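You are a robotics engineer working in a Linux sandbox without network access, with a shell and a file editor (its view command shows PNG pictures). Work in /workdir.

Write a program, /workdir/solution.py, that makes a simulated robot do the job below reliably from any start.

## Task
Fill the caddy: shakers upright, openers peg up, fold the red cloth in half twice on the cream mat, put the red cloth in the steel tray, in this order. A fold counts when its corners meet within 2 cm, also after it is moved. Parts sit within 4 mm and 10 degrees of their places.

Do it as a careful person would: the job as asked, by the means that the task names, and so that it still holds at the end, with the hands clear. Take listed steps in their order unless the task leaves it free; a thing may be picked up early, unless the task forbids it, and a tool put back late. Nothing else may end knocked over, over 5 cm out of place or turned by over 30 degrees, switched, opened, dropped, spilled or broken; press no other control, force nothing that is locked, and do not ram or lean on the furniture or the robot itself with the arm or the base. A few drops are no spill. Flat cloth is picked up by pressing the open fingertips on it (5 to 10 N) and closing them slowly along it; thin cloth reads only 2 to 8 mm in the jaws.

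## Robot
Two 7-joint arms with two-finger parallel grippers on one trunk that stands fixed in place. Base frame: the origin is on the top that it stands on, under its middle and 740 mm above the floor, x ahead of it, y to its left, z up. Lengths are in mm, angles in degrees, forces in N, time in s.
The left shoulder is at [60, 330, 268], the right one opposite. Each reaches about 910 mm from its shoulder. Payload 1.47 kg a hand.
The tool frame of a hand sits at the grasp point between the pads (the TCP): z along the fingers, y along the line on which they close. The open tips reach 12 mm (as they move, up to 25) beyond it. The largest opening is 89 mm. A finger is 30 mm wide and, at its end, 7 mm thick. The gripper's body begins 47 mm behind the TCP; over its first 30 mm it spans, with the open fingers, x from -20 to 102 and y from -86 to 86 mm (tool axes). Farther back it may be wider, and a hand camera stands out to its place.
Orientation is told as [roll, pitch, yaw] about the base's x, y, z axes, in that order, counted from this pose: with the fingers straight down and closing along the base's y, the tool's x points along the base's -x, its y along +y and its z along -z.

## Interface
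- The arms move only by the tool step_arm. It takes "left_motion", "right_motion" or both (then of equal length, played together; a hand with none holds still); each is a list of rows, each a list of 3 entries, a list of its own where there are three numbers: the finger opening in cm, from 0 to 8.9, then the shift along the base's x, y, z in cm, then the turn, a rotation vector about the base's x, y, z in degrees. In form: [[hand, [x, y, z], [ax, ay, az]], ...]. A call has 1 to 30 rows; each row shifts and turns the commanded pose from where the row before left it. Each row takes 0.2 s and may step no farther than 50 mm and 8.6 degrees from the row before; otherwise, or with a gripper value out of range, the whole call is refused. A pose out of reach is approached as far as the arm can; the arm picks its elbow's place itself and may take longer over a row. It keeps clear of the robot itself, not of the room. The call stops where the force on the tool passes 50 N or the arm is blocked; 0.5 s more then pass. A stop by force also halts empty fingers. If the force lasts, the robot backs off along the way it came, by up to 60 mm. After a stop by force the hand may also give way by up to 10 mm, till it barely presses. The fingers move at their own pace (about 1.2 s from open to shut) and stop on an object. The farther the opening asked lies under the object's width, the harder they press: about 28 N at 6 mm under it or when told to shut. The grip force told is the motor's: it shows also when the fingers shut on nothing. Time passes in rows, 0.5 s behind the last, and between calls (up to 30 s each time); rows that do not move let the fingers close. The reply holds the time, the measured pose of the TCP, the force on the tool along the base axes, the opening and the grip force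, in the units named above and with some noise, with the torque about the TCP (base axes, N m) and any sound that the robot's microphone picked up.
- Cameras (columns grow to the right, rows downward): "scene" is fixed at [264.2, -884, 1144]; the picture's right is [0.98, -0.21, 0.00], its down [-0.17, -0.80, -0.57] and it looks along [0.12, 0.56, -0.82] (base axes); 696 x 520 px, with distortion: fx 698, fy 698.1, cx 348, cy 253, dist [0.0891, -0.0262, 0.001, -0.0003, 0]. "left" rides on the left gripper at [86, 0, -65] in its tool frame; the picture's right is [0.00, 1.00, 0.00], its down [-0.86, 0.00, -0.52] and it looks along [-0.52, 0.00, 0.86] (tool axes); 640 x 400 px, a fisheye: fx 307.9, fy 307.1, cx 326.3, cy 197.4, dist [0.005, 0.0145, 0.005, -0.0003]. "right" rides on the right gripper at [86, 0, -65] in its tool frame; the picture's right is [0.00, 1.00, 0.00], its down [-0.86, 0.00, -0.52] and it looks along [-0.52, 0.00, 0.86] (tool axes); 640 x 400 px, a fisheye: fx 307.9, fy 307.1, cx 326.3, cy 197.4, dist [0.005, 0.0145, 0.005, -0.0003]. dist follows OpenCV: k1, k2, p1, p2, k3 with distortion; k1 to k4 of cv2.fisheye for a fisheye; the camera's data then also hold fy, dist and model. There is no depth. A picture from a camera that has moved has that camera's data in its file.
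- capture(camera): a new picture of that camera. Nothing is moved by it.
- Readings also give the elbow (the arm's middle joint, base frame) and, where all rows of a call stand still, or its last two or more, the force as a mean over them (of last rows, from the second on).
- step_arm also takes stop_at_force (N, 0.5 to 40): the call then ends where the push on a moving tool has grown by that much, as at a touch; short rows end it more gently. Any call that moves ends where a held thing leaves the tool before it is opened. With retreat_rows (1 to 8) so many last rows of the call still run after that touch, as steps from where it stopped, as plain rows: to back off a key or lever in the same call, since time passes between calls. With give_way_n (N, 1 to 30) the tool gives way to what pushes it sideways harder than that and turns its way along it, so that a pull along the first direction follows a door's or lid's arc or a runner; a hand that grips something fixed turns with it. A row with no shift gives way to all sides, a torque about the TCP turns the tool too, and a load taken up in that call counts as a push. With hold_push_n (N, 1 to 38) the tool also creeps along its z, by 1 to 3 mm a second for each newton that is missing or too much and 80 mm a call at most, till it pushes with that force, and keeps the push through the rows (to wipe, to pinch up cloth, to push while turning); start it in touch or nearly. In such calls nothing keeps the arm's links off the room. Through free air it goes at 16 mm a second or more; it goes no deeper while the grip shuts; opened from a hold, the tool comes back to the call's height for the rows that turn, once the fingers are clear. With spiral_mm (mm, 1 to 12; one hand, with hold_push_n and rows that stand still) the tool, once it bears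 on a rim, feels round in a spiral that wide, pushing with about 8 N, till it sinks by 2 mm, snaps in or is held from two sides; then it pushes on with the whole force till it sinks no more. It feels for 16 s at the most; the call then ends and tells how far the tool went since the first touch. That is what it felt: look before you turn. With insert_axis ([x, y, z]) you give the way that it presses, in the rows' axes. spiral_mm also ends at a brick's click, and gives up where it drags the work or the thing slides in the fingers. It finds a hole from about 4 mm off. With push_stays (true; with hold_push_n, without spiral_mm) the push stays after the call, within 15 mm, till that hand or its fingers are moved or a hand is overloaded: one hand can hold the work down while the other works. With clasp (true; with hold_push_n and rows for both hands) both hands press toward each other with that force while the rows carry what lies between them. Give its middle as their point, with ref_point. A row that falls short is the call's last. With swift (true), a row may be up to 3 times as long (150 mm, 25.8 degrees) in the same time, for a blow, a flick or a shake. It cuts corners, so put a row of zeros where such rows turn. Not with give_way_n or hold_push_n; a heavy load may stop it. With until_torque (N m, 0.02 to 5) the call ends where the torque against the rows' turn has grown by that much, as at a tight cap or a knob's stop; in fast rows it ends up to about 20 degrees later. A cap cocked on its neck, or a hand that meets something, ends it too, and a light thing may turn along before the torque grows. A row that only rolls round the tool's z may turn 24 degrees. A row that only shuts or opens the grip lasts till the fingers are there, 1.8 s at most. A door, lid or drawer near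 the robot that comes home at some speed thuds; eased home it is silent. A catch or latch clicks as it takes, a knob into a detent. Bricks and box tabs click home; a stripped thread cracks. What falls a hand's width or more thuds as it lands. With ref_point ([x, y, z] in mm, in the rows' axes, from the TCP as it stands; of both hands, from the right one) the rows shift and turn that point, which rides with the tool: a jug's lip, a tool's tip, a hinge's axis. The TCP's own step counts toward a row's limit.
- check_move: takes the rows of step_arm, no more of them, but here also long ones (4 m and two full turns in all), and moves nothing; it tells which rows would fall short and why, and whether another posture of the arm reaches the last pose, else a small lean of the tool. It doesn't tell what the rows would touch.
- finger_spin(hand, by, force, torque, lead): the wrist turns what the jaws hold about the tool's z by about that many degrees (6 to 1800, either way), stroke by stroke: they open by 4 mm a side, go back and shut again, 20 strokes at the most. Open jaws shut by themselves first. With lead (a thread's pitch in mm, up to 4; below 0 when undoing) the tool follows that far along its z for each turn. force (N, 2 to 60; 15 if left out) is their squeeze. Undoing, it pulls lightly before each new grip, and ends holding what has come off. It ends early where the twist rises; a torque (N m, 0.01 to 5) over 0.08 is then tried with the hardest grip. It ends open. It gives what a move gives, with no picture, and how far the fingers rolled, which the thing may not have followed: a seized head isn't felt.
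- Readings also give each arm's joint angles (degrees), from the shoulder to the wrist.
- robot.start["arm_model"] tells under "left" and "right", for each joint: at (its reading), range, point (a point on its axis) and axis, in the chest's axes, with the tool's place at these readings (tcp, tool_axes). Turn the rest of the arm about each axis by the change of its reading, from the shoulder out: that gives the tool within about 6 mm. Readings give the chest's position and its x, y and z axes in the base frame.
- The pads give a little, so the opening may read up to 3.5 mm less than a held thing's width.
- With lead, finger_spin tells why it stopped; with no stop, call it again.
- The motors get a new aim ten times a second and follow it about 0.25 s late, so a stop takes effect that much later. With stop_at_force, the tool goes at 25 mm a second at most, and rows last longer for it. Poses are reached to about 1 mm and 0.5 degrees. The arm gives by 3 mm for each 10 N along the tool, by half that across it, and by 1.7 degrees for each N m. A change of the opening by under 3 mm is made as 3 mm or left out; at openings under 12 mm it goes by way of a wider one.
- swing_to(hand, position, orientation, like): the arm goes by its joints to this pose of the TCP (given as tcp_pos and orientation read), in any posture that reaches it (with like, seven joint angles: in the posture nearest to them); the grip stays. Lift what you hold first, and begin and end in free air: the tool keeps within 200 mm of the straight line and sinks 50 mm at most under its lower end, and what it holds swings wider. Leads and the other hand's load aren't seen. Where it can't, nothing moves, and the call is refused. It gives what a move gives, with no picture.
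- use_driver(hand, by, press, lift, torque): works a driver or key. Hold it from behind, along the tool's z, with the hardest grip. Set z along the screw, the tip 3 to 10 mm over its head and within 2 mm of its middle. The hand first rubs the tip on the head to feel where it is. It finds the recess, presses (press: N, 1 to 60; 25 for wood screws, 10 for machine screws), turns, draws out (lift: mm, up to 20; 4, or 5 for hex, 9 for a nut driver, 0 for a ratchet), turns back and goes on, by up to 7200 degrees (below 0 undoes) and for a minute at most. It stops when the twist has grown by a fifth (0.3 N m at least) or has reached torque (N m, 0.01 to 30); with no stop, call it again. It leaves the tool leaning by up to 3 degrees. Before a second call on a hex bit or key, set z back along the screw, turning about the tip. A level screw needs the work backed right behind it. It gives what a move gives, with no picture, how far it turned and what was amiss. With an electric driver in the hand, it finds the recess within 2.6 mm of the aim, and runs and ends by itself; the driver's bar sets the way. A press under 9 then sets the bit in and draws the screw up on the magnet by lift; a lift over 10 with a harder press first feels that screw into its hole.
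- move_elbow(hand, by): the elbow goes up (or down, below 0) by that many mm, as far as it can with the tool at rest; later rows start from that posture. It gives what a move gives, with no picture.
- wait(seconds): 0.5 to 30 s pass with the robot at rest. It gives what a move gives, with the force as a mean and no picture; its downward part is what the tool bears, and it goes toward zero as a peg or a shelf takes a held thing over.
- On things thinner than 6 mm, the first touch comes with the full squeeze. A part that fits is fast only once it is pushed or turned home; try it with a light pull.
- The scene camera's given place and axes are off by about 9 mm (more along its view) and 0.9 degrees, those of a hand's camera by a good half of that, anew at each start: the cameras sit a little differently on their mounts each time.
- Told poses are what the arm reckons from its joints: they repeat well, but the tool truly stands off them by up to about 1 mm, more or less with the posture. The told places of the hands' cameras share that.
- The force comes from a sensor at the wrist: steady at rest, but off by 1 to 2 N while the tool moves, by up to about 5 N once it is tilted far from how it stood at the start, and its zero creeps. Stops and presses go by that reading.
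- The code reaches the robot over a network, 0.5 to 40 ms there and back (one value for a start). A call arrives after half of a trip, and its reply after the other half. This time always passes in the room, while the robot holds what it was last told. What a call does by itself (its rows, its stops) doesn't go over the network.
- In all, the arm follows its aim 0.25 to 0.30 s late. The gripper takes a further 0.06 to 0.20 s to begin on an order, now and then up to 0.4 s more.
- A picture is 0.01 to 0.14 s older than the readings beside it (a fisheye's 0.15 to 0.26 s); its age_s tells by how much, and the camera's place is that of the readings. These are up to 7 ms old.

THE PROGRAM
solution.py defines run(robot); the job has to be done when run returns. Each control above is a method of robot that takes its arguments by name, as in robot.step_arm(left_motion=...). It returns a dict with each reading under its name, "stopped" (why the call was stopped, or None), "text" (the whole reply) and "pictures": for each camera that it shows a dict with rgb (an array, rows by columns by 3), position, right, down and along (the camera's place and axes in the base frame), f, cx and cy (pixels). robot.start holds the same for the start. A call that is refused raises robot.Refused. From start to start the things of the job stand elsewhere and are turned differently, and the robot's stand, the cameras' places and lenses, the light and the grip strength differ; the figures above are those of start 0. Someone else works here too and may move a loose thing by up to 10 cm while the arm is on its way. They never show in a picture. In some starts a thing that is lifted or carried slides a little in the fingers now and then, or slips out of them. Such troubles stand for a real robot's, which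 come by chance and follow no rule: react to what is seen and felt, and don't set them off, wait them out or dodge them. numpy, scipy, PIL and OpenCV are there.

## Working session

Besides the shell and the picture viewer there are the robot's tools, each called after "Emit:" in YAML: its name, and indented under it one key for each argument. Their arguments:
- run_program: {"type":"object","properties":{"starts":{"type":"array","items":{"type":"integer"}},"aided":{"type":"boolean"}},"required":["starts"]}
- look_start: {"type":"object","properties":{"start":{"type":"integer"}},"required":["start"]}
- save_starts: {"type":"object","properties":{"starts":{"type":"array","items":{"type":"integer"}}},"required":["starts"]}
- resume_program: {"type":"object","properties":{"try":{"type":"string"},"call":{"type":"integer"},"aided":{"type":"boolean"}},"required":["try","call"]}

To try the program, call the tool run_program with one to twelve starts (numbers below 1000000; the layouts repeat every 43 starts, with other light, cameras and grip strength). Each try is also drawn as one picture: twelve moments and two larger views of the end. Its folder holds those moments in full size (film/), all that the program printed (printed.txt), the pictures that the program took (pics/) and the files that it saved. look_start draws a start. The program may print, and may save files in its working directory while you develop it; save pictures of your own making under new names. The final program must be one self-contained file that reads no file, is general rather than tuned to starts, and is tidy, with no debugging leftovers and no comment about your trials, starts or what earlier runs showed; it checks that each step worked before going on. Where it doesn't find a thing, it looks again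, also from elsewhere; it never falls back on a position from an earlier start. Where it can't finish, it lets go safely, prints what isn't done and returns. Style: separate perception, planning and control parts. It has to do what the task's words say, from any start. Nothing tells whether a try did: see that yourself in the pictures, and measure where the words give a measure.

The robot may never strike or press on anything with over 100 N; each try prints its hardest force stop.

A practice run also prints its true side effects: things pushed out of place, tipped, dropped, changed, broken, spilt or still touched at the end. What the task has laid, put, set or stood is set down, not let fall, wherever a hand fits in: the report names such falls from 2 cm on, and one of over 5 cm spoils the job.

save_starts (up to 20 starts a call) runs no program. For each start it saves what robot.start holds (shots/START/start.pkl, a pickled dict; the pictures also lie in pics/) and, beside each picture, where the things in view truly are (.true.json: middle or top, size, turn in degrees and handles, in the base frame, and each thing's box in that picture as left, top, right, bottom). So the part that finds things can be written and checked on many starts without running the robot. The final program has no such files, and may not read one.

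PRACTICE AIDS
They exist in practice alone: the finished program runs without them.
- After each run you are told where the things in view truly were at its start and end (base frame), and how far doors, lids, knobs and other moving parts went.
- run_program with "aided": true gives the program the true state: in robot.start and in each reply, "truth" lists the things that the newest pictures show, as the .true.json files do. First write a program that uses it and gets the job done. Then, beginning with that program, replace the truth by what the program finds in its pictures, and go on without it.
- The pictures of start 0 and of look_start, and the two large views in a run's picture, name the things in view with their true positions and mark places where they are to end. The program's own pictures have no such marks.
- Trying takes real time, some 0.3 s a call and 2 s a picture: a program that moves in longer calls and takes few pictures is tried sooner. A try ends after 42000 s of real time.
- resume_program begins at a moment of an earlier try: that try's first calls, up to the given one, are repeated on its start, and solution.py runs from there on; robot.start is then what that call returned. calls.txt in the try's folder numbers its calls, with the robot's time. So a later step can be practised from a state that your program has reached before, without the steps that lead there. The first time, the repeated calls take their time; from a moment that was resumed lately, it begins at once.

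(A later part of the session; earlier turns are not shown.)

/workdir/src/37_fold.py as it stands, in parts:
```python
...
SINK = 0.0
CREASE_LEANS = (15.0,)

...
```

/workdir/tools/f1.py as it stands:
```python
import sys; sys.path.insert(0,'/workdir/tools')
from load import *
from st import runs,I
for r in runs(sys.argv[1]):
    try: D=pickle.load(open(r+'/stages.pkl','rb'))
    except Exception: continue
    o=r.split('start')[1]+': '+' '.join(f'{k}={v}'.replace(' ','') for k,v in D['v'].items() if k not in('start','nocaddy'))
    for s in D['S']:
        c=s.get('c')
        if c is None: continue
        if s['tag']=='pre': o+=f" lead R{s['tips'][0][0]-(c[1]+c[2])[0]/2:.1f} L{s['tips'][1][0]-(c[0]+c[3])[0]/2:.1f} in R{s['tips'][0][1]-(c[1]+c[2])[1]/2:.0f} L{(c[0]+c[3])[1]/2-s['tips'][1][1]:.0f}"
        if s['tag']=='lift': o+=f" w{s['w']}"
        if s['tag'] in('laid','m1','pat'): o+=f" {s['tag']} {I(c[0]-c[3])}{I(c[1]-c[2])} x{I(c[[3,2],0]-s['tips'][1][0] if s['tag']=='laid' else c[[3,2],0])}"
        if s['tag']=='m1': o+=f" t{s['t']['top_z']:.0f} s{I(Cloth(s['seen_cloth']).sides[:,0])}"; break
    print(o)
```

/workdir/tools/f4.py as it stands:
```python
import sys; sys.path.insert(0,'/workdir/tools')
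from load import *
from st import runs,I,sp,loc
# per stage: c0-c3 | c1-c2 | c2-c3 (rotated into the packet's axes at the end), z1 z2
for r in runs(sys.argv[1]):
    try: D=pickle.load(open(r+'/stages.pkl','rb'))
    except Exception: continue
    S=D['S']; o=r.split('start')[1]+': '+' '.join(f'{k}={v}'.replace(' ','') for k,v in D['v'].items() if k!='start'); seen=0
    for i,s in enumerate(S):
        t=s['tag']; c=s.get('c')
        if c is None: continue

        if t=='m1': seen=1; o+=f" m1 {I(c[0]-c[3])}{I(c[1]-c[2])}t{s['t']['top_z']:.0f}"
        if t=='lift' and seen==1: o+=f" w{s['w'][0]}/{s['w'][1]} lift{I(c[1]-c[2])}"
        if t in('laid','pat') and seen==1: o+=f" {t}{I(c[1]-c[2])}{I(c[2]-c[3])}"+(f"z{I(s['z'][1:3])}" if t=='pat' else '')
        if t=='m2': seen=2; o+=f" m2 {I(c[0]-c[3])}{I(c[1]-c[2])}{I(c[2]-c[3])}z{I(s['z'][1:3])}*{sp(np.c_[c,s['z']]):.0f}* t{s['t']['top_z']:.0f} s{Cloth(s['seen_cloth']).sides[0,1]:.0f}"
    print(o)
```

```bash
cd /workdir; python3 tools/f1.py 030 | sed 's/lead R/R/; s/ in R[0-9]* L[0-9]*//; s/CREASE_LEANS/LEAN/; s/ir=38 stop=1 //; s/ x\[[^]]*\]//g'; python3 tools/f4.py 030 | grep -o "^[0-9]*:\|hem=[^ ]*\| w[0-9./]* lift[^ ]*" | tr '\n' ' '; grep -h "TRUE laid" -B2 runs/030_start{6,8,29}/out.txt | sed 's/ j\[[^]]*\]//g' | grep step | cut -c1-220; grep -B3 "^! Trying" runs/030_start8/out.txt | sed 's/ j\[[^]]*\]//g' | cut -c1-250
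```

```text
6: SINK=5 LEAN=(30,15) hem=(48,6,36,4) R-2.4 L4.9 w[2.9, 2.3] laid [-7,13][-26,12] m1 [-8,13][-27,11] t30 s[191,194]
8: SINK=6.5 hem=(48,10,36,4) R-0.6 L2.7 w[2.9, 2.9] laid [-16,7][-25,7] m1 [-16,6][-25,6] t34 s[188,193]
11: SINK=5 LEAN=(30,15) cl=15 hem=(48,10,36,3) R-3.3 L2.6 w[3.0, 3.0] laid [-19,3][-10,3] m1 [-18,4][-10,4] t32 s[193,192]
15: SINK=6.5 cl=15 hem=(48,10,36,5) R-1.4 L3.6 w[2.7, 2.7] laid [-20,3][-12,3] m1 [-21,3][-11,3] t36 s[189,193]
16: LEAN=(30,15) cl=15 hem=(48,6,36,5) R-1.5 L4.1 w[2.9, 2.9] laid [-8,6][-6,4] m1 [-8,6][-6,4] t20 s[192,194]
17: SINK=6.5 DRAG=60 hem=(48,6,36,3) R-2.2 L0.0 w[2.9, 2.9] laid [-15,9][-25,8] m1 [-16,8][-26,8] t34 s[188,193]
18: SINK=5 LEAN=(30,15) hem=(48,15,36,4) R-2.3 L2.4 w[2.5, 2.8] laid [-13,9][-22,8] m1 [-14,8][-23,9] t32 s[193,188]
21: SINK=5 LEAN=(30,15) cl=15 hem=(48,15,36,3) R-1.4 L4.4 w[2.7, 2.7] laid [-24,6][-20,6] m1 [-22,6][-21,5] t35 s[189,193]
29: SINK=6.5 hem=(56,10,44,3.3) R-0.5 L2.8 w[2.8, 2.8] laid [-15,2][-8,1] m1 [-15,2][-8,1] t31 s[191,194]
30: LEAN=(30,15) cl=15 hem=(56,6,44,3.3) R-3.6 L3.8 w[2.9, 2.9] laid [-10,2][-4,2] m1 [-10,2][-4,2] t18 s[192,194]
35: SINK=6.5 DRAG=60 hem=(48,10,36,4) R-4.4 L0.6 w[2.7, 2.4] laid [-8,10][-21,9] m1 [-7,10][-21,9] t35 s[186,192]
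41: SINK=6.5 cl=15 hem=(48,4,36,4) R-3.8 L0.5 w[2.9, 2.9] laid [-18,8][-25,7] m1 [-17,8][-25,7] t34 s[187,194]
6: hem=(48,6,36,4) 8: hem=(48,10,36,4) 11: hem=(48,10,36,3)  w7.0/2.2 lift[-8,-9] 15: hem=(48,10,36,5)  w7.0/2.7 lift[-10,-7] 16: hem=(48,6,36,5)  w3.2/2.3 lift[-3,-5] 17: hem=(48,6,36,3)  w3.6/3.2 lift[-19,-8] 18: hem=(48,15,36,4)  w12.8/2.5 lift[-28,33] 21: hem=(48,15,36,3)  w5.7/2.7 lift[-21,-7] 29: hem=(56,10,44,3.3) 30: hem=(56,6,44,3.3)  w7.2/3.6 lift[-4,-9] 35: hem=(48,10,36,4)  w3.6/3.3 lift[-17,-3] 41: hem=(48,4,36,4) #37 [108.6] step_arm20  l p[565.9, 101.4, 30.3] o[-29.6, 0.0, -90.1] F[-0.3, -1.1, 0.2] w2.3 g28.3 | r p[561.1, -139.3, 32.7] o[29.6, 0.0, 89.9] F[-0.7, 1.6, 6.1] w2.9 g8.5 (65s)
#31 [89.1] step_arm20  l p[558.5, 152.5, 31.9] o[-15.0, 0.2, -90.1] F[0.0, -2.3, 0.7] w2.9 g8.8 | r p[555.1, -88.3, 32.4] o[15.2, -0.1, 90.3] F[0.2, 2.4, 2.7] w2.9 g9.9 (69s)
#33 [96.4] step_arm20  l p[528.8, 51.2, 31.6] o[-15.0, 0.1, -89.9] F[-0.2, -0.7, 0.9] w2.8 g8.3 | r p[525.6, -188.5, 32.4] o[15.0, -0.1, 90.1] F[-1.0, 1.1, 3.1] w2.8 g6.8 (72s)
#47 [121.7] step_arm3  l p[563.7, -109.7, 35.3] o[-3.8, -0.2, -178.1] F[0.1, 0.1, 0.7] w48.0 g0.1 | r p[421.8, -103.2, 36.3] o[3.9, -0.3, 1.8] F[0.4, 0.1, -0.7] w47.6 g0.2 (7s)
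  TRUE pre [[-52, 143, 5], [-44, -139, 6], [-19, -145, 5], [-36, 137, 5]] top 34.0
#48 [124.9] step_arm16 {'hold_push_n': 10} l p[565.3, -117.4, 31.3] o[-0.3, 1.4, -177.1] F[0.1, 0.1, 3.1] w20.4 g0.2 | r p[423.6, -85.6, 31.3] o[4.6, -0.3, 1.7] F[0.7, -0.5, 1.3] w12.3 g0.1 (43s) STOP stopped in row 14 (left hand): the force on the t
! Trying again, because a pinch was stopped: stopped in row 14 (left hand): the force on the tool passed its limit at 53 N (the readings are from after the stop); the commanded pose is now the measured one.
```

```bash
cd /workdir; wc -l src/*.py; cat dev/build.sh; cat src/00_head.py src/05_things.py src/37_fold.py
```

```text
    19 src/00_head.py
    65 src/02_geometry.py
   112 src/05_things.py
   180 src/20_camera.py
   364 src/25_find.py
   236 src/30_arm.py
   203 src/35_plan.py
   261 src/37_fold.py
   136 src/40_rig.py
   140 src/50_scout.py
   189 src/60_caddy.py
   167 src/70_cloth.py
    27 src/90_run.py
  2099 total
#!/bin/bash
cd /workdir; cat src/*.py dev/r4.py dev/_var.py dev/spy.py > solution.py; python3 -c "import ast;ast.parse(open('solution.py').read())"
"""Fill the caddy, fold the red cloth twice on the mat and put it in the tray.

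Lengths are in mm, angles in degrees, forces in N; places are in the base frame.
"""
import itertools
from dataclasses import dataclass, replace
from functools import cached_property

import cv2
import numpy as np
from scipy import ndimage
from scipy.optimize import least_squares, minimize
from scipy.spatial.transform import Rotation

UP = np.array([0.0, 0.0, 1.0])


class Failure(Exception):
    """A step of the job did not work."""


# ---------------------------------------------------------------- the things of the job

@dataclass(frozen=True)
class Kind:
    """A round part. Its axis runs from its foot to its head: a cap or a peg."""
    name: str
    colours: tuple           # that its body may show
    radius: float
    length: float
    body: float              # length from the foot to the head
    head_radius: float
    head_colour: str


SALT = Kind("salt shaker", ("cream", "steel"), 18.0, 74.0, 62.0, 18.0, "steel")
MINT = Kind("mint shaker", ("mint",), 14.5, 74.0, 62.0, 14.5, "steel")
SPICE = Kind("spice shaker", ("spice",), 23.0, 74.0, 62.0, 23.0, "steel")
OPENER = Kind("opener", ("orange",), 10.0, 82.0, 55.0, 5.5, "orange")

CAP_HOLES_HEIGHT = 75.0      # of the holes in a shaker's cap, over its foot
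CADDY_SIZE = (260.0, 66.0)
CADDY_TOP = 32.0
CADDY_FLOOR = 6.0
# Each hole of the caddy: its part, its place along the caddy and its radius.
HOLES = ((SALT, -100.0, 19.2), (OPENER, -50.0, 11.0), (MINT, -3.0, 15.8),
         (OPENER, 44.0, 11.0), (SPICE, 98.0, 24.2))
MAT_SIZE = (440.0, 326.0)
MAT_TOP = 4.0
TRAY_SIZE = (270.0, 210.0)
TRAY_RIM = 20.0
TRAY_FLOOR = 4.0
CLOTH_SIZE = (383.0, 283.0)
CLOTH_TOP = 5.5


@dataclass(frozen=True)
class Placed:
    """A level thing: its middle and the direction of its long side."""
    middle: np.ndarray
    angle: float

    def at(self, along, across=0.0):
        along, across = np.asarray(along)[..., None], np.asarray(across)[..., None]
        return self.middle + along * heading(self.angle) + across * heading(self.angle + 90)

    def corners(self, size):
        return self.at(*(np.array([[-1, 1, 1, -1], [-1, -1, 1, 1]]) * np.array(size)[:, None] / 2))

    def local(self, points):
        return (points - self.middle) @ np.array([heading(self.angle), heading(self.angle + 90)]).T


@dataclass(frozen=True)
class Part:
    kind: Kind
    foot: np.ndarray
    axis: np.ndarray

    @property
    def upright(self):
        return self.axis[2] > 0.7

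    @property
    def in_caddy(self):
        return self.upright and self.foot[2] == CADDY_FLOOR

    @property
    def middle(self):
        return self.foot + self.axis * self.kind.length / 2

    def circle(self, along, radius, count):
        """Points round the axis, at a distance from the foot."""
        aside = heading(bearing(self.axis) + 90)
        return self.foot + ring(UP * along, radius, count) @ np.array([aside, np.cross(self.axis, aside), self.axis])

    def shifted(self, shift, turn):
        """The part moved, and turned about the upright through its middle."""
        axis = Rotation.from_euler("z", turn, degrees=True).apply(self.axis)
        return Part(self.kind, self.middle + shift - axis * self.kind.length / 2, axis)

    def held_in(self, pose):
        """The part in the tool frame, centred by the jaws."""
        return Part(self.kind, pose.to_tool(self.foot) * (1, 0, 1), unit(self.axis @ pose.axes * (1, 0, 1)))

    def carried_by(self, pose):
        """A part of the tool frame in the base frame."""
        return Part(self.kind, pose.to_base(self.foot), pose.axes @ self.axis)


def seated(caddy, hole):
    """The part of a hole, as it is to stand there."""
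    return Part(HOLES[hole][0], level(caddy.at(HOLES[hole][1]), CADDY_FLOOR), UP)


@dataclass(frozen=True)
class Cloth:
    """The cloth's outline from above. Along the mat, its corners are: near right, far right, far left, near left."""
    corners: np.ndarray

    @property
    def middle(self):
        return self.corners.mean(axis=0)

    @property
    def sides(self):
        """The lengths of its sides, in two pairs of (along the mat, across it)."""
        return np.linalg.norm(np.roll(self.corners, -1, axis=0) - self.corners, axis=1).reshape(2, 2)

    def measures(self, size, tolerance):
        return abs(self.sides - size).max() < tolerance


# ---------------------------------------------------------------- planning: the cloth

SIDES = ("right", "left")
READY = 180.0            # height of the TCP at which a hand gets ready
CLOTH_HOVER = 120.0
LET_GO = 25.0            # the opening at which the fingers leave the cloth
ELBOW_LEANS = (0, 15, -15, 30, -30, 45, -45, -55)
PACKET = np.array(CLOTH_SIZE) / 2            # the size of the cloth when folded twice

# The first fold. Its crease is laid ahead of the mat's middle and a little to the left, which
# leaves some bare mat on the right for the fingers that begin the second fold.
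CREASE_PLACES = (120.0, 90.0, 150.0, 180.0, 60.0)
CREASE_ASIDE = 10.0
CREASE_INSETS = {"right": 15.0, "left": 28.0}    # of the pinches, from the ends of the line that halves the cloth
CREASE_LEADS = {"right": -2.0, "left": 2.5}      # and ahead of that line
RIDGE = 20.0             # height of the ridge that the fingers draw up
DRAG = 35.0              # how far the cloth is drawn along the mat, to pull its lower half taut

# The second fold.
HEM_PLACES = {"right": 26.0, "left": 180.0}      # of the pinches, from the hem's open end
HEM_LEANS = {"right": ((0, 0), (12, 0)), "left": ((0, 0), (12, 12), (14, 22))}   # apart and back, where room is short
HEM_HELD = 28.0          # how much of the hem the fingers take in
HEM_DRIFT = 4.5          # how far the hem slides toward its closed end on being pinched
PAT = (11.0, 5.0, 5.0)
LEFT = (-18.0, 45.0)
END1 = (22.0, 14.0)
SINK = 0.0
CREASE_LEANS = (15.0,)

# The way into the tray.
CORNER_HELD = 42.0
TRAIL = 125.0            # how far behind the fingers the towed packet pivots
TOW_WAY = ((-72.0, 20.0), (-50.0, -68.0))        # of the fingers, in the tray's axes
BERTH = (64.0, 74.0)     # where the fingers end along the tray, and the packet's long open edge across it
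BREADTH = 104.0          # how far that edge usually is from the fingers
TOW_HEIGHT = 35.0
RIM_HEIGHT = 70.0        # of the fingers over the tray's rim, so that what hangs from them clears it


@dataclass(frozen=True)
class Pinch:
    """How the fingers take up the cloth. At an edge, one of them stands `depth` inside it while
    the other, on which the hand leans, sweeps in from outside."""
    opening: float
    force: float
    depth: float = 0.0
    lean: float = 0.0


CREASE_PINCH = Pinch(48.0, 7.0)
HEM_PINCH = Pinch(48.0, 6.0, 36.0, 4.0)
CORNER_PINCH = Pinch(50.0, 5.0, 42.0, 8.0)


@dataclass(frozen=True)
class Stroke:
    """What one hand does with the cloth."""
    start: Pose                  # with the open fingertips just over the cloth
    sweep: np.ndarray            # the direction toward the finger that stands still, or zeros
    lift: np.ndarray             # the first shift with the cloth in the fingers
    carry: list
    lay: list
    leave: list                  # out of the cloth, and up
    ready: Pose = None
    joints: np.ndarray = None    # the posture at `ready`

    def aimed(self, shift):
        """The stroke with the place where it lays the cloth shifted."""
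        return replace(self, lay=[pose.moved(shift) for pose in self.lay], leave=[pose.moved(shift) for pose in self.leave])


def tips_at(place, height, yaw, lean=np.zeros(3)):
    """The pose with the shut fingertips at a height over a place. The wrist leans along `lean`,
    a level vector in degrees."""
    turn = Rotation.from_rotvec(np.cross(UP, lean), degrees=True) * Rotation.from_euler("z", yaw, degrees=True)
    roll, tilt, turned = turn.as_euler("xyz", degrees=True)
    return Pose(place, yaw + wrap(turned - yaw), tilt, roll).carrying(UP * tip_reach(0), level(place, height))


def edge_start(edge, course, yaw, pinch, height, lean=np.zeros(3)):
    """The pose from which the fingers sweep an edge inward along a course."""
    ahead = heading(course)
    return tips_at(edge + ahead * (pinch.depth - pinch.opening / 2), height, yaw, lean - ahead * pinch.lean)


def crease_strokes(side, cloth, goal):
    """Strokes for the first fold. Both hands pinch up the line that halves the cloth and lift it until
    the halves hang side by side. Then they lay it down at the goal, so flatly that the hems trail."""
    right, left = cloth.corners[:2].mean(axis=0), cloth.corners[2:].mean(axis=0)
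    line, outward = Placed((right + left) / 2, bearing(left - right) - 90), 1 if side == "left" else -1
    across, hang = outward * (np.linalg.norm(left - right) / 2 - CREASE_INSETS[side]), PACKET[0] - RIDGE
    for slant, turn in itertools.product(CREASE_LEANS, (-90 * outward, 90 * outward)):
        def tips(axes, ahead, height, lean=0.0):
            return tips_at(axes.at(CREASE_LEADS[side] + ahead, across), height, axes.angle + turn, heading(axes.angle) * lean)

        yield Stroke(tips(line, 0, CLOTH_TOP + 4), np.zeros(3), UP * 32, carry=[tips(goal, -DRAG - hang - 50, hang + 40)],
                     lay=[tips(goal, 20 - DRAG - hang, hang - 5), tips(goal, -DRAG - 0.55 * hang, 0.84 * hang),
                          tips(goal, -DRAG - RIDGE, END1[0], slant), tips(goal, 0, END1[1], slant)],
                     leave=[tips(goal, 25, 34, slant), tips(goal, 25, CLOTH_HOVER)])


def hem_strokes(side, cloth):
    """Strokes for the second fold. Both hands sweep up the hem on the right and bring it over in an
    arc to the hem on the left. There they open, and one finger of each brushes it flat."""
    near, far, _, opposite = cloth.corners
    course, width = bearing(opposite - near), np.linalg.norm(opposite - near)
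    ahead, inward, radius = heading(course), unit(far - near), 0.89 * (PACKET[1] - 30)
    edge, yaw = near + inward * HEM_PLACES[side], course + (90 if side == "left" else -90)
    for spread, back in HEM_LEANS[side]:
        def tips(along, height, lean, aside=0.0):
            lean = ahead * (lean - back * along / width) - heading(yaw) * spread * min(height / 80, 1)
            return tips_at(edge + ahead * along - inward * (HEM_DRIFT + aside), height, yaw, lean)

        arc = [tips(width / 2 - radius * np.cos(np.radians(angle)), 8 + radius * np.sin(np.radians(angle)), max(angle - 60, 0) / 5)
               for angle in (35, 60, 90, 115, 135)]
        past, height, aside = (PAT[0], 18, PAT[1]) if side == "right" else (*LEFT, 0)
        yield Stroke(edge_start(edge, course, yaw, HEM_PINCH, 11.0), ahead, ahead * 6 + UP * 27, arc,
                     lay=[tips(width - HEM_HELD - 8, 34, 15), tips(width - HEM_HELD, 15, 15)],
                     leave=[tips(width + past, height, 0, aside), tips(width + past, CLOTH_HOVER, 0, aside)])


def packet_of(cloth):
    """The pivot of the twice folded cloth, with the course from there to its closed corner."""
    diagonal = Placed(cloth.corners[1], bearing(cloth.corners[1] - cloth.corners[3]))
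    return replace(diagonal, middle=diagonal.at(-CORNER_HELD - TRAIL))


def trailing(packet, place):
    """The packet after a short pull of the fingers to a place."""
    course = packet.angle + wrap(bearing(place - packet.middle) - packet.angle)
    return Placed(level(place, 0) - heading(course) * TRAIL, course)


def entering(packet, tray):
    """The stages of the packet while it is drawn over the tray's rim."""
    stages = [packet]
    for goal in TOW_WAY:
        start = stages[-1].at(TRAIL)
        if (count := int((tray.local(start)[1] - goal[1]) / 30)) > 0:
            for place in np.linspace(start, tray.at(*goal), count + 1)[1:]:
                stages.append(trailing(stages[-1], place))
    return stages


def outreach(tray, points):
    """How far the points reach over the tray's sides; below zero where all lie inside."""
    return (abs(tray.local(points)) - np.array(TRAY_SIZE) / 2).max()


def towing(arm, packet, height, beyond=0.0):
    """The pose that holds the packet by its closed corner. Far out, the wrist leans back, for more
    reach and to keep the camera off the wall."""
    place = packet.at(TRAIL + beyond)
    back = level(arm.shoulder - place, 0)
    lean = np.interp(np.linalg.norm(back), (500, 600, 700, 800), (0, 16, 22, 38))
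    return tips_at(place, height, packet.angle - 80, unit(back) * lean)


def berthed(stroke, arm, packet, tray, breadth):
    """The stroke with an end that swings the packet square into the tray and lays it down there.
    `breadth` is the distance of its long open edge from the fingers."""
    end = trailing(packet, tray.at(BERTH[0], BERTH[1] - breadth))
    stages = [Placed(*stage) for stage in zip(np.linspace(packet.middle, end.middle, 5), np.linspace(packet.angle, end.angle, 5))]
    return replace(stroke, lay=[*(towing(arm, stage, TOW_HEIGHT) for stage in stages), towing(arm, stages[-1], 26.0, 3.0)],
                   leave=[towing(arm, stages[-1], 50.0, 9.0), towing(arm, stages[-1], CLOTH_HOVER, -30.0)])


def tow_stroke(arm, cloth, tray):
    """The stroke that draws the packet into the tray by its closed corner, where no layer can stay behind."""
    stages = entering(packet_of(cloth), tray)
    start = edge_start(cloth.corners[1], stages[0].angle + 180, stages[0].angle - 90, CORNER_PINCH, 19.0)
    before_rim = [tray.local(stage.at(TRAIL))[1] - TRAY_SIZE[1] / 2 for stage in stages]
    heights = np.interp(before_rim, (-120, -50, 45, 105), (TOW_HEIGHT, RIM_HEIGHT, RIM_HEIGHT, TOW_HEIGHT + 10))
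    stroke = Stroke(start, -heading(stages[0].angle), UP * 20, [towing(arm, *step) for step in zip(stages, heights)], [], [])
    return berthed(stroke, arm, stages[-1], tray, BREADTH)


def postures_along(arm, joints, poses):
    """The poses and the postures halfway along and at the end of each leg, or None if the arm does not get through."""
    way, path = [], []
    for start, goal in zip(poses, poses[1:]):
        halfway = start.towards(goal, 0.5)
        for steps in (straight(start, halfway), straight(halfway, goal)):
            if len(followed := arm.follow(joints, steps)) < len(steps):
                return None
            joints = followed[-1]
            way, path = [*way, steps[-1]], [*path, joints]
    return way, path


def rehearse(arm, room, stroke, elbow_lean, aside):
    """The stroke with a pose to get ready in, its cost and the balls that cover the arm along it;
    None if the arm cannot do it with its elbow leaning so."""
    start, joints = stroke.start, arm.leaning(stroke.start, elbow_lean)
    if joints is None or arm.slack(joints) < 4:
        return None
    ready = Pose(level(start.point + aside, READY), start.yaw + arm.sense * (joints[6] - np.clip(joints[6], -100, 100)))
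    back = postures_along(arm, joints, [start, start.at_height(CLOTH_HOVER), ready])
    on = back and postures_along(arm, joints, [start, *stroke.carry, *stroke.lay, *stroke.leave])
    if on is None:
        return None
    way, path = back[0][::-1] + on[0], np.array(back[1][::-1] + on[1])
    if abs(path[0, 2]) > 90:     # the same postures with the shoulder's joints the other way round, as the arm arrives
        path[:, :3] = path[:, :3] * (1, -1, 1) + np.copysign(180, path[0, 2]) * np.array([1, 0, -1])
    slack, gap = arm.slack(path).min(), clearances(arm, room, way, path, LET_GO).min()
    if slack < 4 or gap < 4:
        return None
    cost = abs(elbow_lean) / 30 + max(15 - slack, 0) / 4 + max(12 - abs(path[:, 5]).min(), 0) / 4
    return replace(stroke, ready=arm.wound(ready, path[0]), joints=path[0]), cost, arm_balls(arm, way, path, LET_GO)


def apart(balls, others):
    gaps = np.linalg.norm(balls[:, :, None, :3] - others[:, None, :, :3], axis=-1)
    return (gaps - balls[:, :, None, 3] - others[:, None, :, 3]).min()


def plan_hands(arms, room, strokes_for):
    """The best pair of strokes in which the arms keep clear of each other, and its cost; None if
    there is none. strokes_for(side) gives the strokes that a hand may use, the preferred one first."""
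    choices = []
    for side, turn in zip(SIDES, (-90, 90)):
        aside = heading(room.mat.angle + turn) * 60
        choices.append([(found[0], found[1] + rank, found[2]) for rank, stroke in enumerate(strokes_for(side))
                        for lean in ELBOW_LEANS if (found := rehearse(arms[side], room, stroke, lean, aside))])
        if not choices[-1]:
            return None, np.inf
    best, least = None, np.inf
    for (right, right_cost, right_balls), (left, left_cost, left_balls) in itertools.product(*choices):
        if right_cost + left_cost < least and (gap := apart(right_balls, left_balls)) > -5:
            if (cost := right_cost + left_cost + max(10 - gap, 0) / 4) < least:
                best, least = {"right": right, "left": left}, cost
    return best, least


def plan_second_fold(arms, room, cloth):
    return plan_hands(arms, room, lambda side: hem_strokes(side, cloth))


def plan_first_fold(arms, room, cloth):
    """The strokes of a first fold that leaves room for the second, or None; and the middle of the cloth after it."""
    best, least = (None, cloth.middle), np.inf
    for place in CREASE_PLACES:
        goal = replace(room.mat, middle=room.mat.at(place, CREASE_ASIDE))
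        halved = Cloth(replace(goal, middle=goal.at(RIDGE - PACKET[0] / 2)).corners((PACKET[0], CLOTH_SIZE[1])))
        strokes, cost = plan_hands(arms, room, lambda side: crease_strokes(side, cloth, goal))
        if cost < least and (cost := cost + plan_second_fold(arms, room, halved)[1]) < least:
            best, least = (strokes, halved.middle), cost
        if least < 4.5:
            break
    return best


def plan_tow(arm, room, cloth):
    """The stroke of the right hand that brings the packet into the tray, or None."""
    if abs(outreach(room.tray, cloth.corners[1])) < 25:      # the fingers would press on the rim
        return None
    stroke = tow_stroke(arm, cloth, room.tray)
    choices = [rehearse(arm, replace(room, tray=None), stroke, lean, np.zeros(3)) for lean in ELBOW_LEANS]
    return min(filter(None, choices), key=lambda choice: choice[1], default=[None])[0]
```

```bash
cd /workdir; cat src/70_cloth.py src/90_run.py
```

```text
# ---------------------------------------------------------------- control: the cloth

@dataclass(frozen=True)
class Shape:
    """How the cloth lies after so many folds, and how it is best looked at."""
    size: tuple
    height: float
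    distance: float
    turn: float          # of the hand, from the mat's long side


SHAPES = (Shape(CLOTH_SIZE, CLOTH_TOP, 410.0, 90.0), Shape((PACKET[0], CLOTH_SIZE[1]), 8.0, 350.0, 0.0),
          Shape(tuple(PACKET), 11.0, 300.0, 90.0))
TWO_LAYERS = 4.0         # the least that the jaws read with a ridge of both layers in them


class ClothFolder:
    """Folds the cloth twice with both hands and draws it into the tray with the right one."""

    def __init__(self, rig, scout):
        self.rig, self.scout, self.room = rig, scout, scout.room
        self.cloth = None
        self.strokes = {}                      # of the hands that are at the cloth
        self.near = scout.room.mat.middle      # where the cloth is expected

    def measure(self, folds):
        """Looks at the cloth, which is expected to be folded so many times."""
        shape, angle = SHAPES[folds], self.room.mat.angle
        near = level(self.near, shape.height)
        pictures = [self.scout.look_at(near, shape.distance, angle + shape.turn + np.array([0, 180, -15, 15, 165, 195]), (12,))]
        round_about = Placed(near, angle).corners(np.array(shape.size) * 0.7)
        self.cloth = self.scout.search(pictures, lambda seen: find_cloth(seen, near, angle), "the cloth", round_about)
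        self.near = self.cloth.middle
        print("  cloth", len(pictures), self.room.mat.local(self.cloth.corners).round(1).tolist(), self.cloth.sides.round(1).tolist())

    def repeat(self, step, folds, done, what):
        """Tries a step on the cloth, which has so many folds, until done() tells that it worked."""
        for _ in range(4):
            try:
                step()
            except Failure as failure:
                print(f"! Trying again, because {failure}.")
                self.let_go()
            self.withdraw()
            self.measure(min(folds + 1, 2))
            if done():
                return
            if not self.cloth.measures(SHAPES[folds].size, 35):
                raise Failure(f"{what}: it lies askew")
        raise Failure(what)

    def fold_twice(self):
        self.measure(0)
        self.repeat(self.first_fold, 0, lambda: self.cloth.measures(SHAPES[1].size, 20), "the cloth did not fold in half")
        self.repeat(self.second_fold, 1, lambda: self.cloth.measures(SHAPES[2].size, 30), "the cloth did not fold again")

    def put_in_tray(self):
        self.repeat(self.tow, 2, self.in_tray, "the cloth did not get into the tray")

    def in_tray(self):
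        self.scout.check_tray()
        return outreach(self.room.tray, self.cloth.corners) < 8

    def move(self, strokes, path_of, step, still=0):
        self.rig.move({side: path_of(stroke) for side, stroke in strokes.items()}, step=step, still=still)

    def take(self, strokes, pinch, corners):
        """Brings the hands over the cloth, finds some of its corners again, pinches it and lifts it a little."""
        rig = self.rig
        if strokes is None:
            raise Failure("the hands cannot get at the cloth")
        for side, stroke in strokes.items():
            rig.travel(side, self.room, stroke.ready, stroke.joints, pinch.opening + 10)
        self.strokes = strokes
        self.move(strokes, lambda stroke: [stroke.start.at_height(CLOTH_HOVER), stroke.start.moved(UP * 40)], 45.0, still=1)
        shift = cloth_shift(self.scout.look(), self.cloth, corners)
        print("  shift", None if shift is None else shift.round(1))
        if shift is None or np.linalg.norm(shift) > 14:
            raise Failure("the cloth has moved")
        rig.move({side: [stroke.start.moved(shift)] for side, stroke in strokes.items()}, pinch.opening, step=14.0)
        self.note("pre")
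        rig.pinch({side: stroke.sweep for side, stroke in strokes.items()}, pinch.force)
        rig.nudge({side: stroke.lift for side, stroke in strokes.items()}, 3)
        self.note("lift")
        if min(rig.width(side) for side in strokes) < 1.0:
            self.put_back(strokes)
            raise Failure("the fingers did not catch the cloth")

    def put_back(self, strokes):
        """Spreads what was just pinched up out again."""
        self.rig.nudge({side: UP * 4 - stroke.lift - stroke.sweep * 6 for side, stroke in strokes.items()}, 3)
        self.rig.move({side: [stroke.start.moved(UP * 3)] for side, stroke in strokes.items()}, 60.0, step=5.0, still=2)

    def lay(self, strokes, patting=()):
        """Lays the cloth down, lets it go, perhaps pats it flat, and lifts the hands."""
        self.move(strokes, lambda stroke: stroke.lay, 20.0)
        self.note("laid")
        self.rig.grip(strokes, LET_GO)
        self.move(strokes, lambda stroke: stroke.leave[:1], 14.0)
        if patting:
            self.note("open")
            self.rig.press(patting, PAT[2])
            self.note("pat")
        self.move(strokes, lambda stroke: stroke.leave[1:], 35.0)

    def let_go(self):
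        """Lowers what the hands may hold, opens them and lifts them clear."""
        rig = self.rig
        if holding := [side for side in SIDES if rig.opening[side] == 0]:
            try:
                rig.move({side: [rig.pose(side).at_height(45.0)] for side in holding}, step=15.0)
            finally:
                rig.grip(holding, LET_GO)
        if low := [side for side in SIDES if rig.pose(side).point[2] < CLOTH_HOVER]:
            rig.nudge({side: UP * (CLOTH_HOVER + 25 - rig.pose(side).point[2]) for side in low}, 5)

    def withdraw(self):
        """Takes the hands back to where they got ready, with their elbows upright, and parks the left one."""
        rig, strokes, self.strokes = self.rig, self.strokes, {}
        if any(abs(stroke.joints[2]) > 10 or side == "left" for side, stroke in strokes.items()):
            try:
                self.move(strokes, lambda stroke: [stroke.start.at_height(CLOTH_HOVER), stroke.ready], 49.0)
                for side, stroke in strokes.items():
                    rig.settle(side, rig.arms[side].postures([stroke.ready])[0][0])
            except Failure as failure:
                print(f"! The hands take another way back, because {failure}.")
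        if np.linalg.norm(rig.pose("left").point - PARK.point) > 20:
            (posture,), _ = rig.arms["left"].postures([PARK])
            rig.travel("left", self.room, rig.arms["left"].wound(PARK, posture), posture)

    def first_fold(self):
        strokes, middle = plan_first_fold(self.rig.arms, self.room, self.cloth)
        self.take(strokes, CREASE_PINCH, (0, 1))
        self.near = middle
        self.move(strokes, lambda stroke: stroke.carry, 28.0, still=2)
        self.note("top")
        self.lay({side: stroke.aimed(-UP * SINK) for side, stroke in strokes.items()})

    def second_fold(self):
        strokes, _ = plan_second_fold(self.rig.arms, self.room, self.cloth)
        self.take(strokes, HEM_PINCH, (0,))
        if self.rig.width("right") < TWO_LAYERS:
            self.put_back(strokes)
            raise Failure("the fingers caught one layer only")
        self.near = (self.cloth.middle + self.cloth.corners[2:].mean(axis=0)) / 2
        self.move(strokes, lambda stroke: stroke.carry, 28.0, still=1)
        shift = cloth_shift(self.scout.look(), self.cloth, (3,))
        self.note("top", shift=shift)
        self.lay({side: stroke.aimed(0.0 if shift is None else shift) for side, stroke in strokes.items()}, ["right"])

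    def tow(self):
        """Draws the packet over the tray's rim, sees how it then lies and swings it into place."""
        self.scout.check_tray()
        arm, tray = self.rig.arms["right"], self.room.tray
        stroke = plan_tow(arm, self.room, self.cloth)
        self.take(stroke and {"right": stroke}, CORNER_PINCH, (1,))
        self.near = tray.middle
        self.rig.move({"right": stroke.carry}, step=40.0, still=1)
        packet = entering(packet_of(self.cloth), tray)[-1]
        breadth = edge_distance(self.scout.look(), level(packet.at(TRAIL), 8.0), packet.angle + bearing(PACKET) + 90)
        self.note("tow", packet=packet, breadth=breadth, stripes=0)
        self.lay({"right": berthed(stroke, arm, packet, tray, breadth or BREADTH)})

    def note(self, tag, **values):
        pass


# ---------------------------------------------------------------- the job

def attempt(what, step, *arguments):
    """Does a step of the job and tells whether it worked; if not, prints what is left undone."""
    try:
        step(*arguments)
    except Failure as failure:
        print(f"Not done: {what}, because {failure}.")
        return False
    return True


def run(robot):
    rig = Rig(robot)
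    scout = Scout(rig)
    try:
        pictures = scout.survey()
    except Failure as failure:
        print(f"Not done: the whole job, because {failure}.")
        return
    folder = ClothFolder(rig, scout)
    filled = attempt("filling the caddy", CaddyFiller(rig, scout).fill, pictures)
    folded = attempt("folding the cloth and putting it in the tray", folder.fold_twice)
    if folded and attempt("putting the cloth in the tray", folder.put_in_tray) and filled:
        print("Done: the caddy is filled and the cloth lies folded in the tray.")
```

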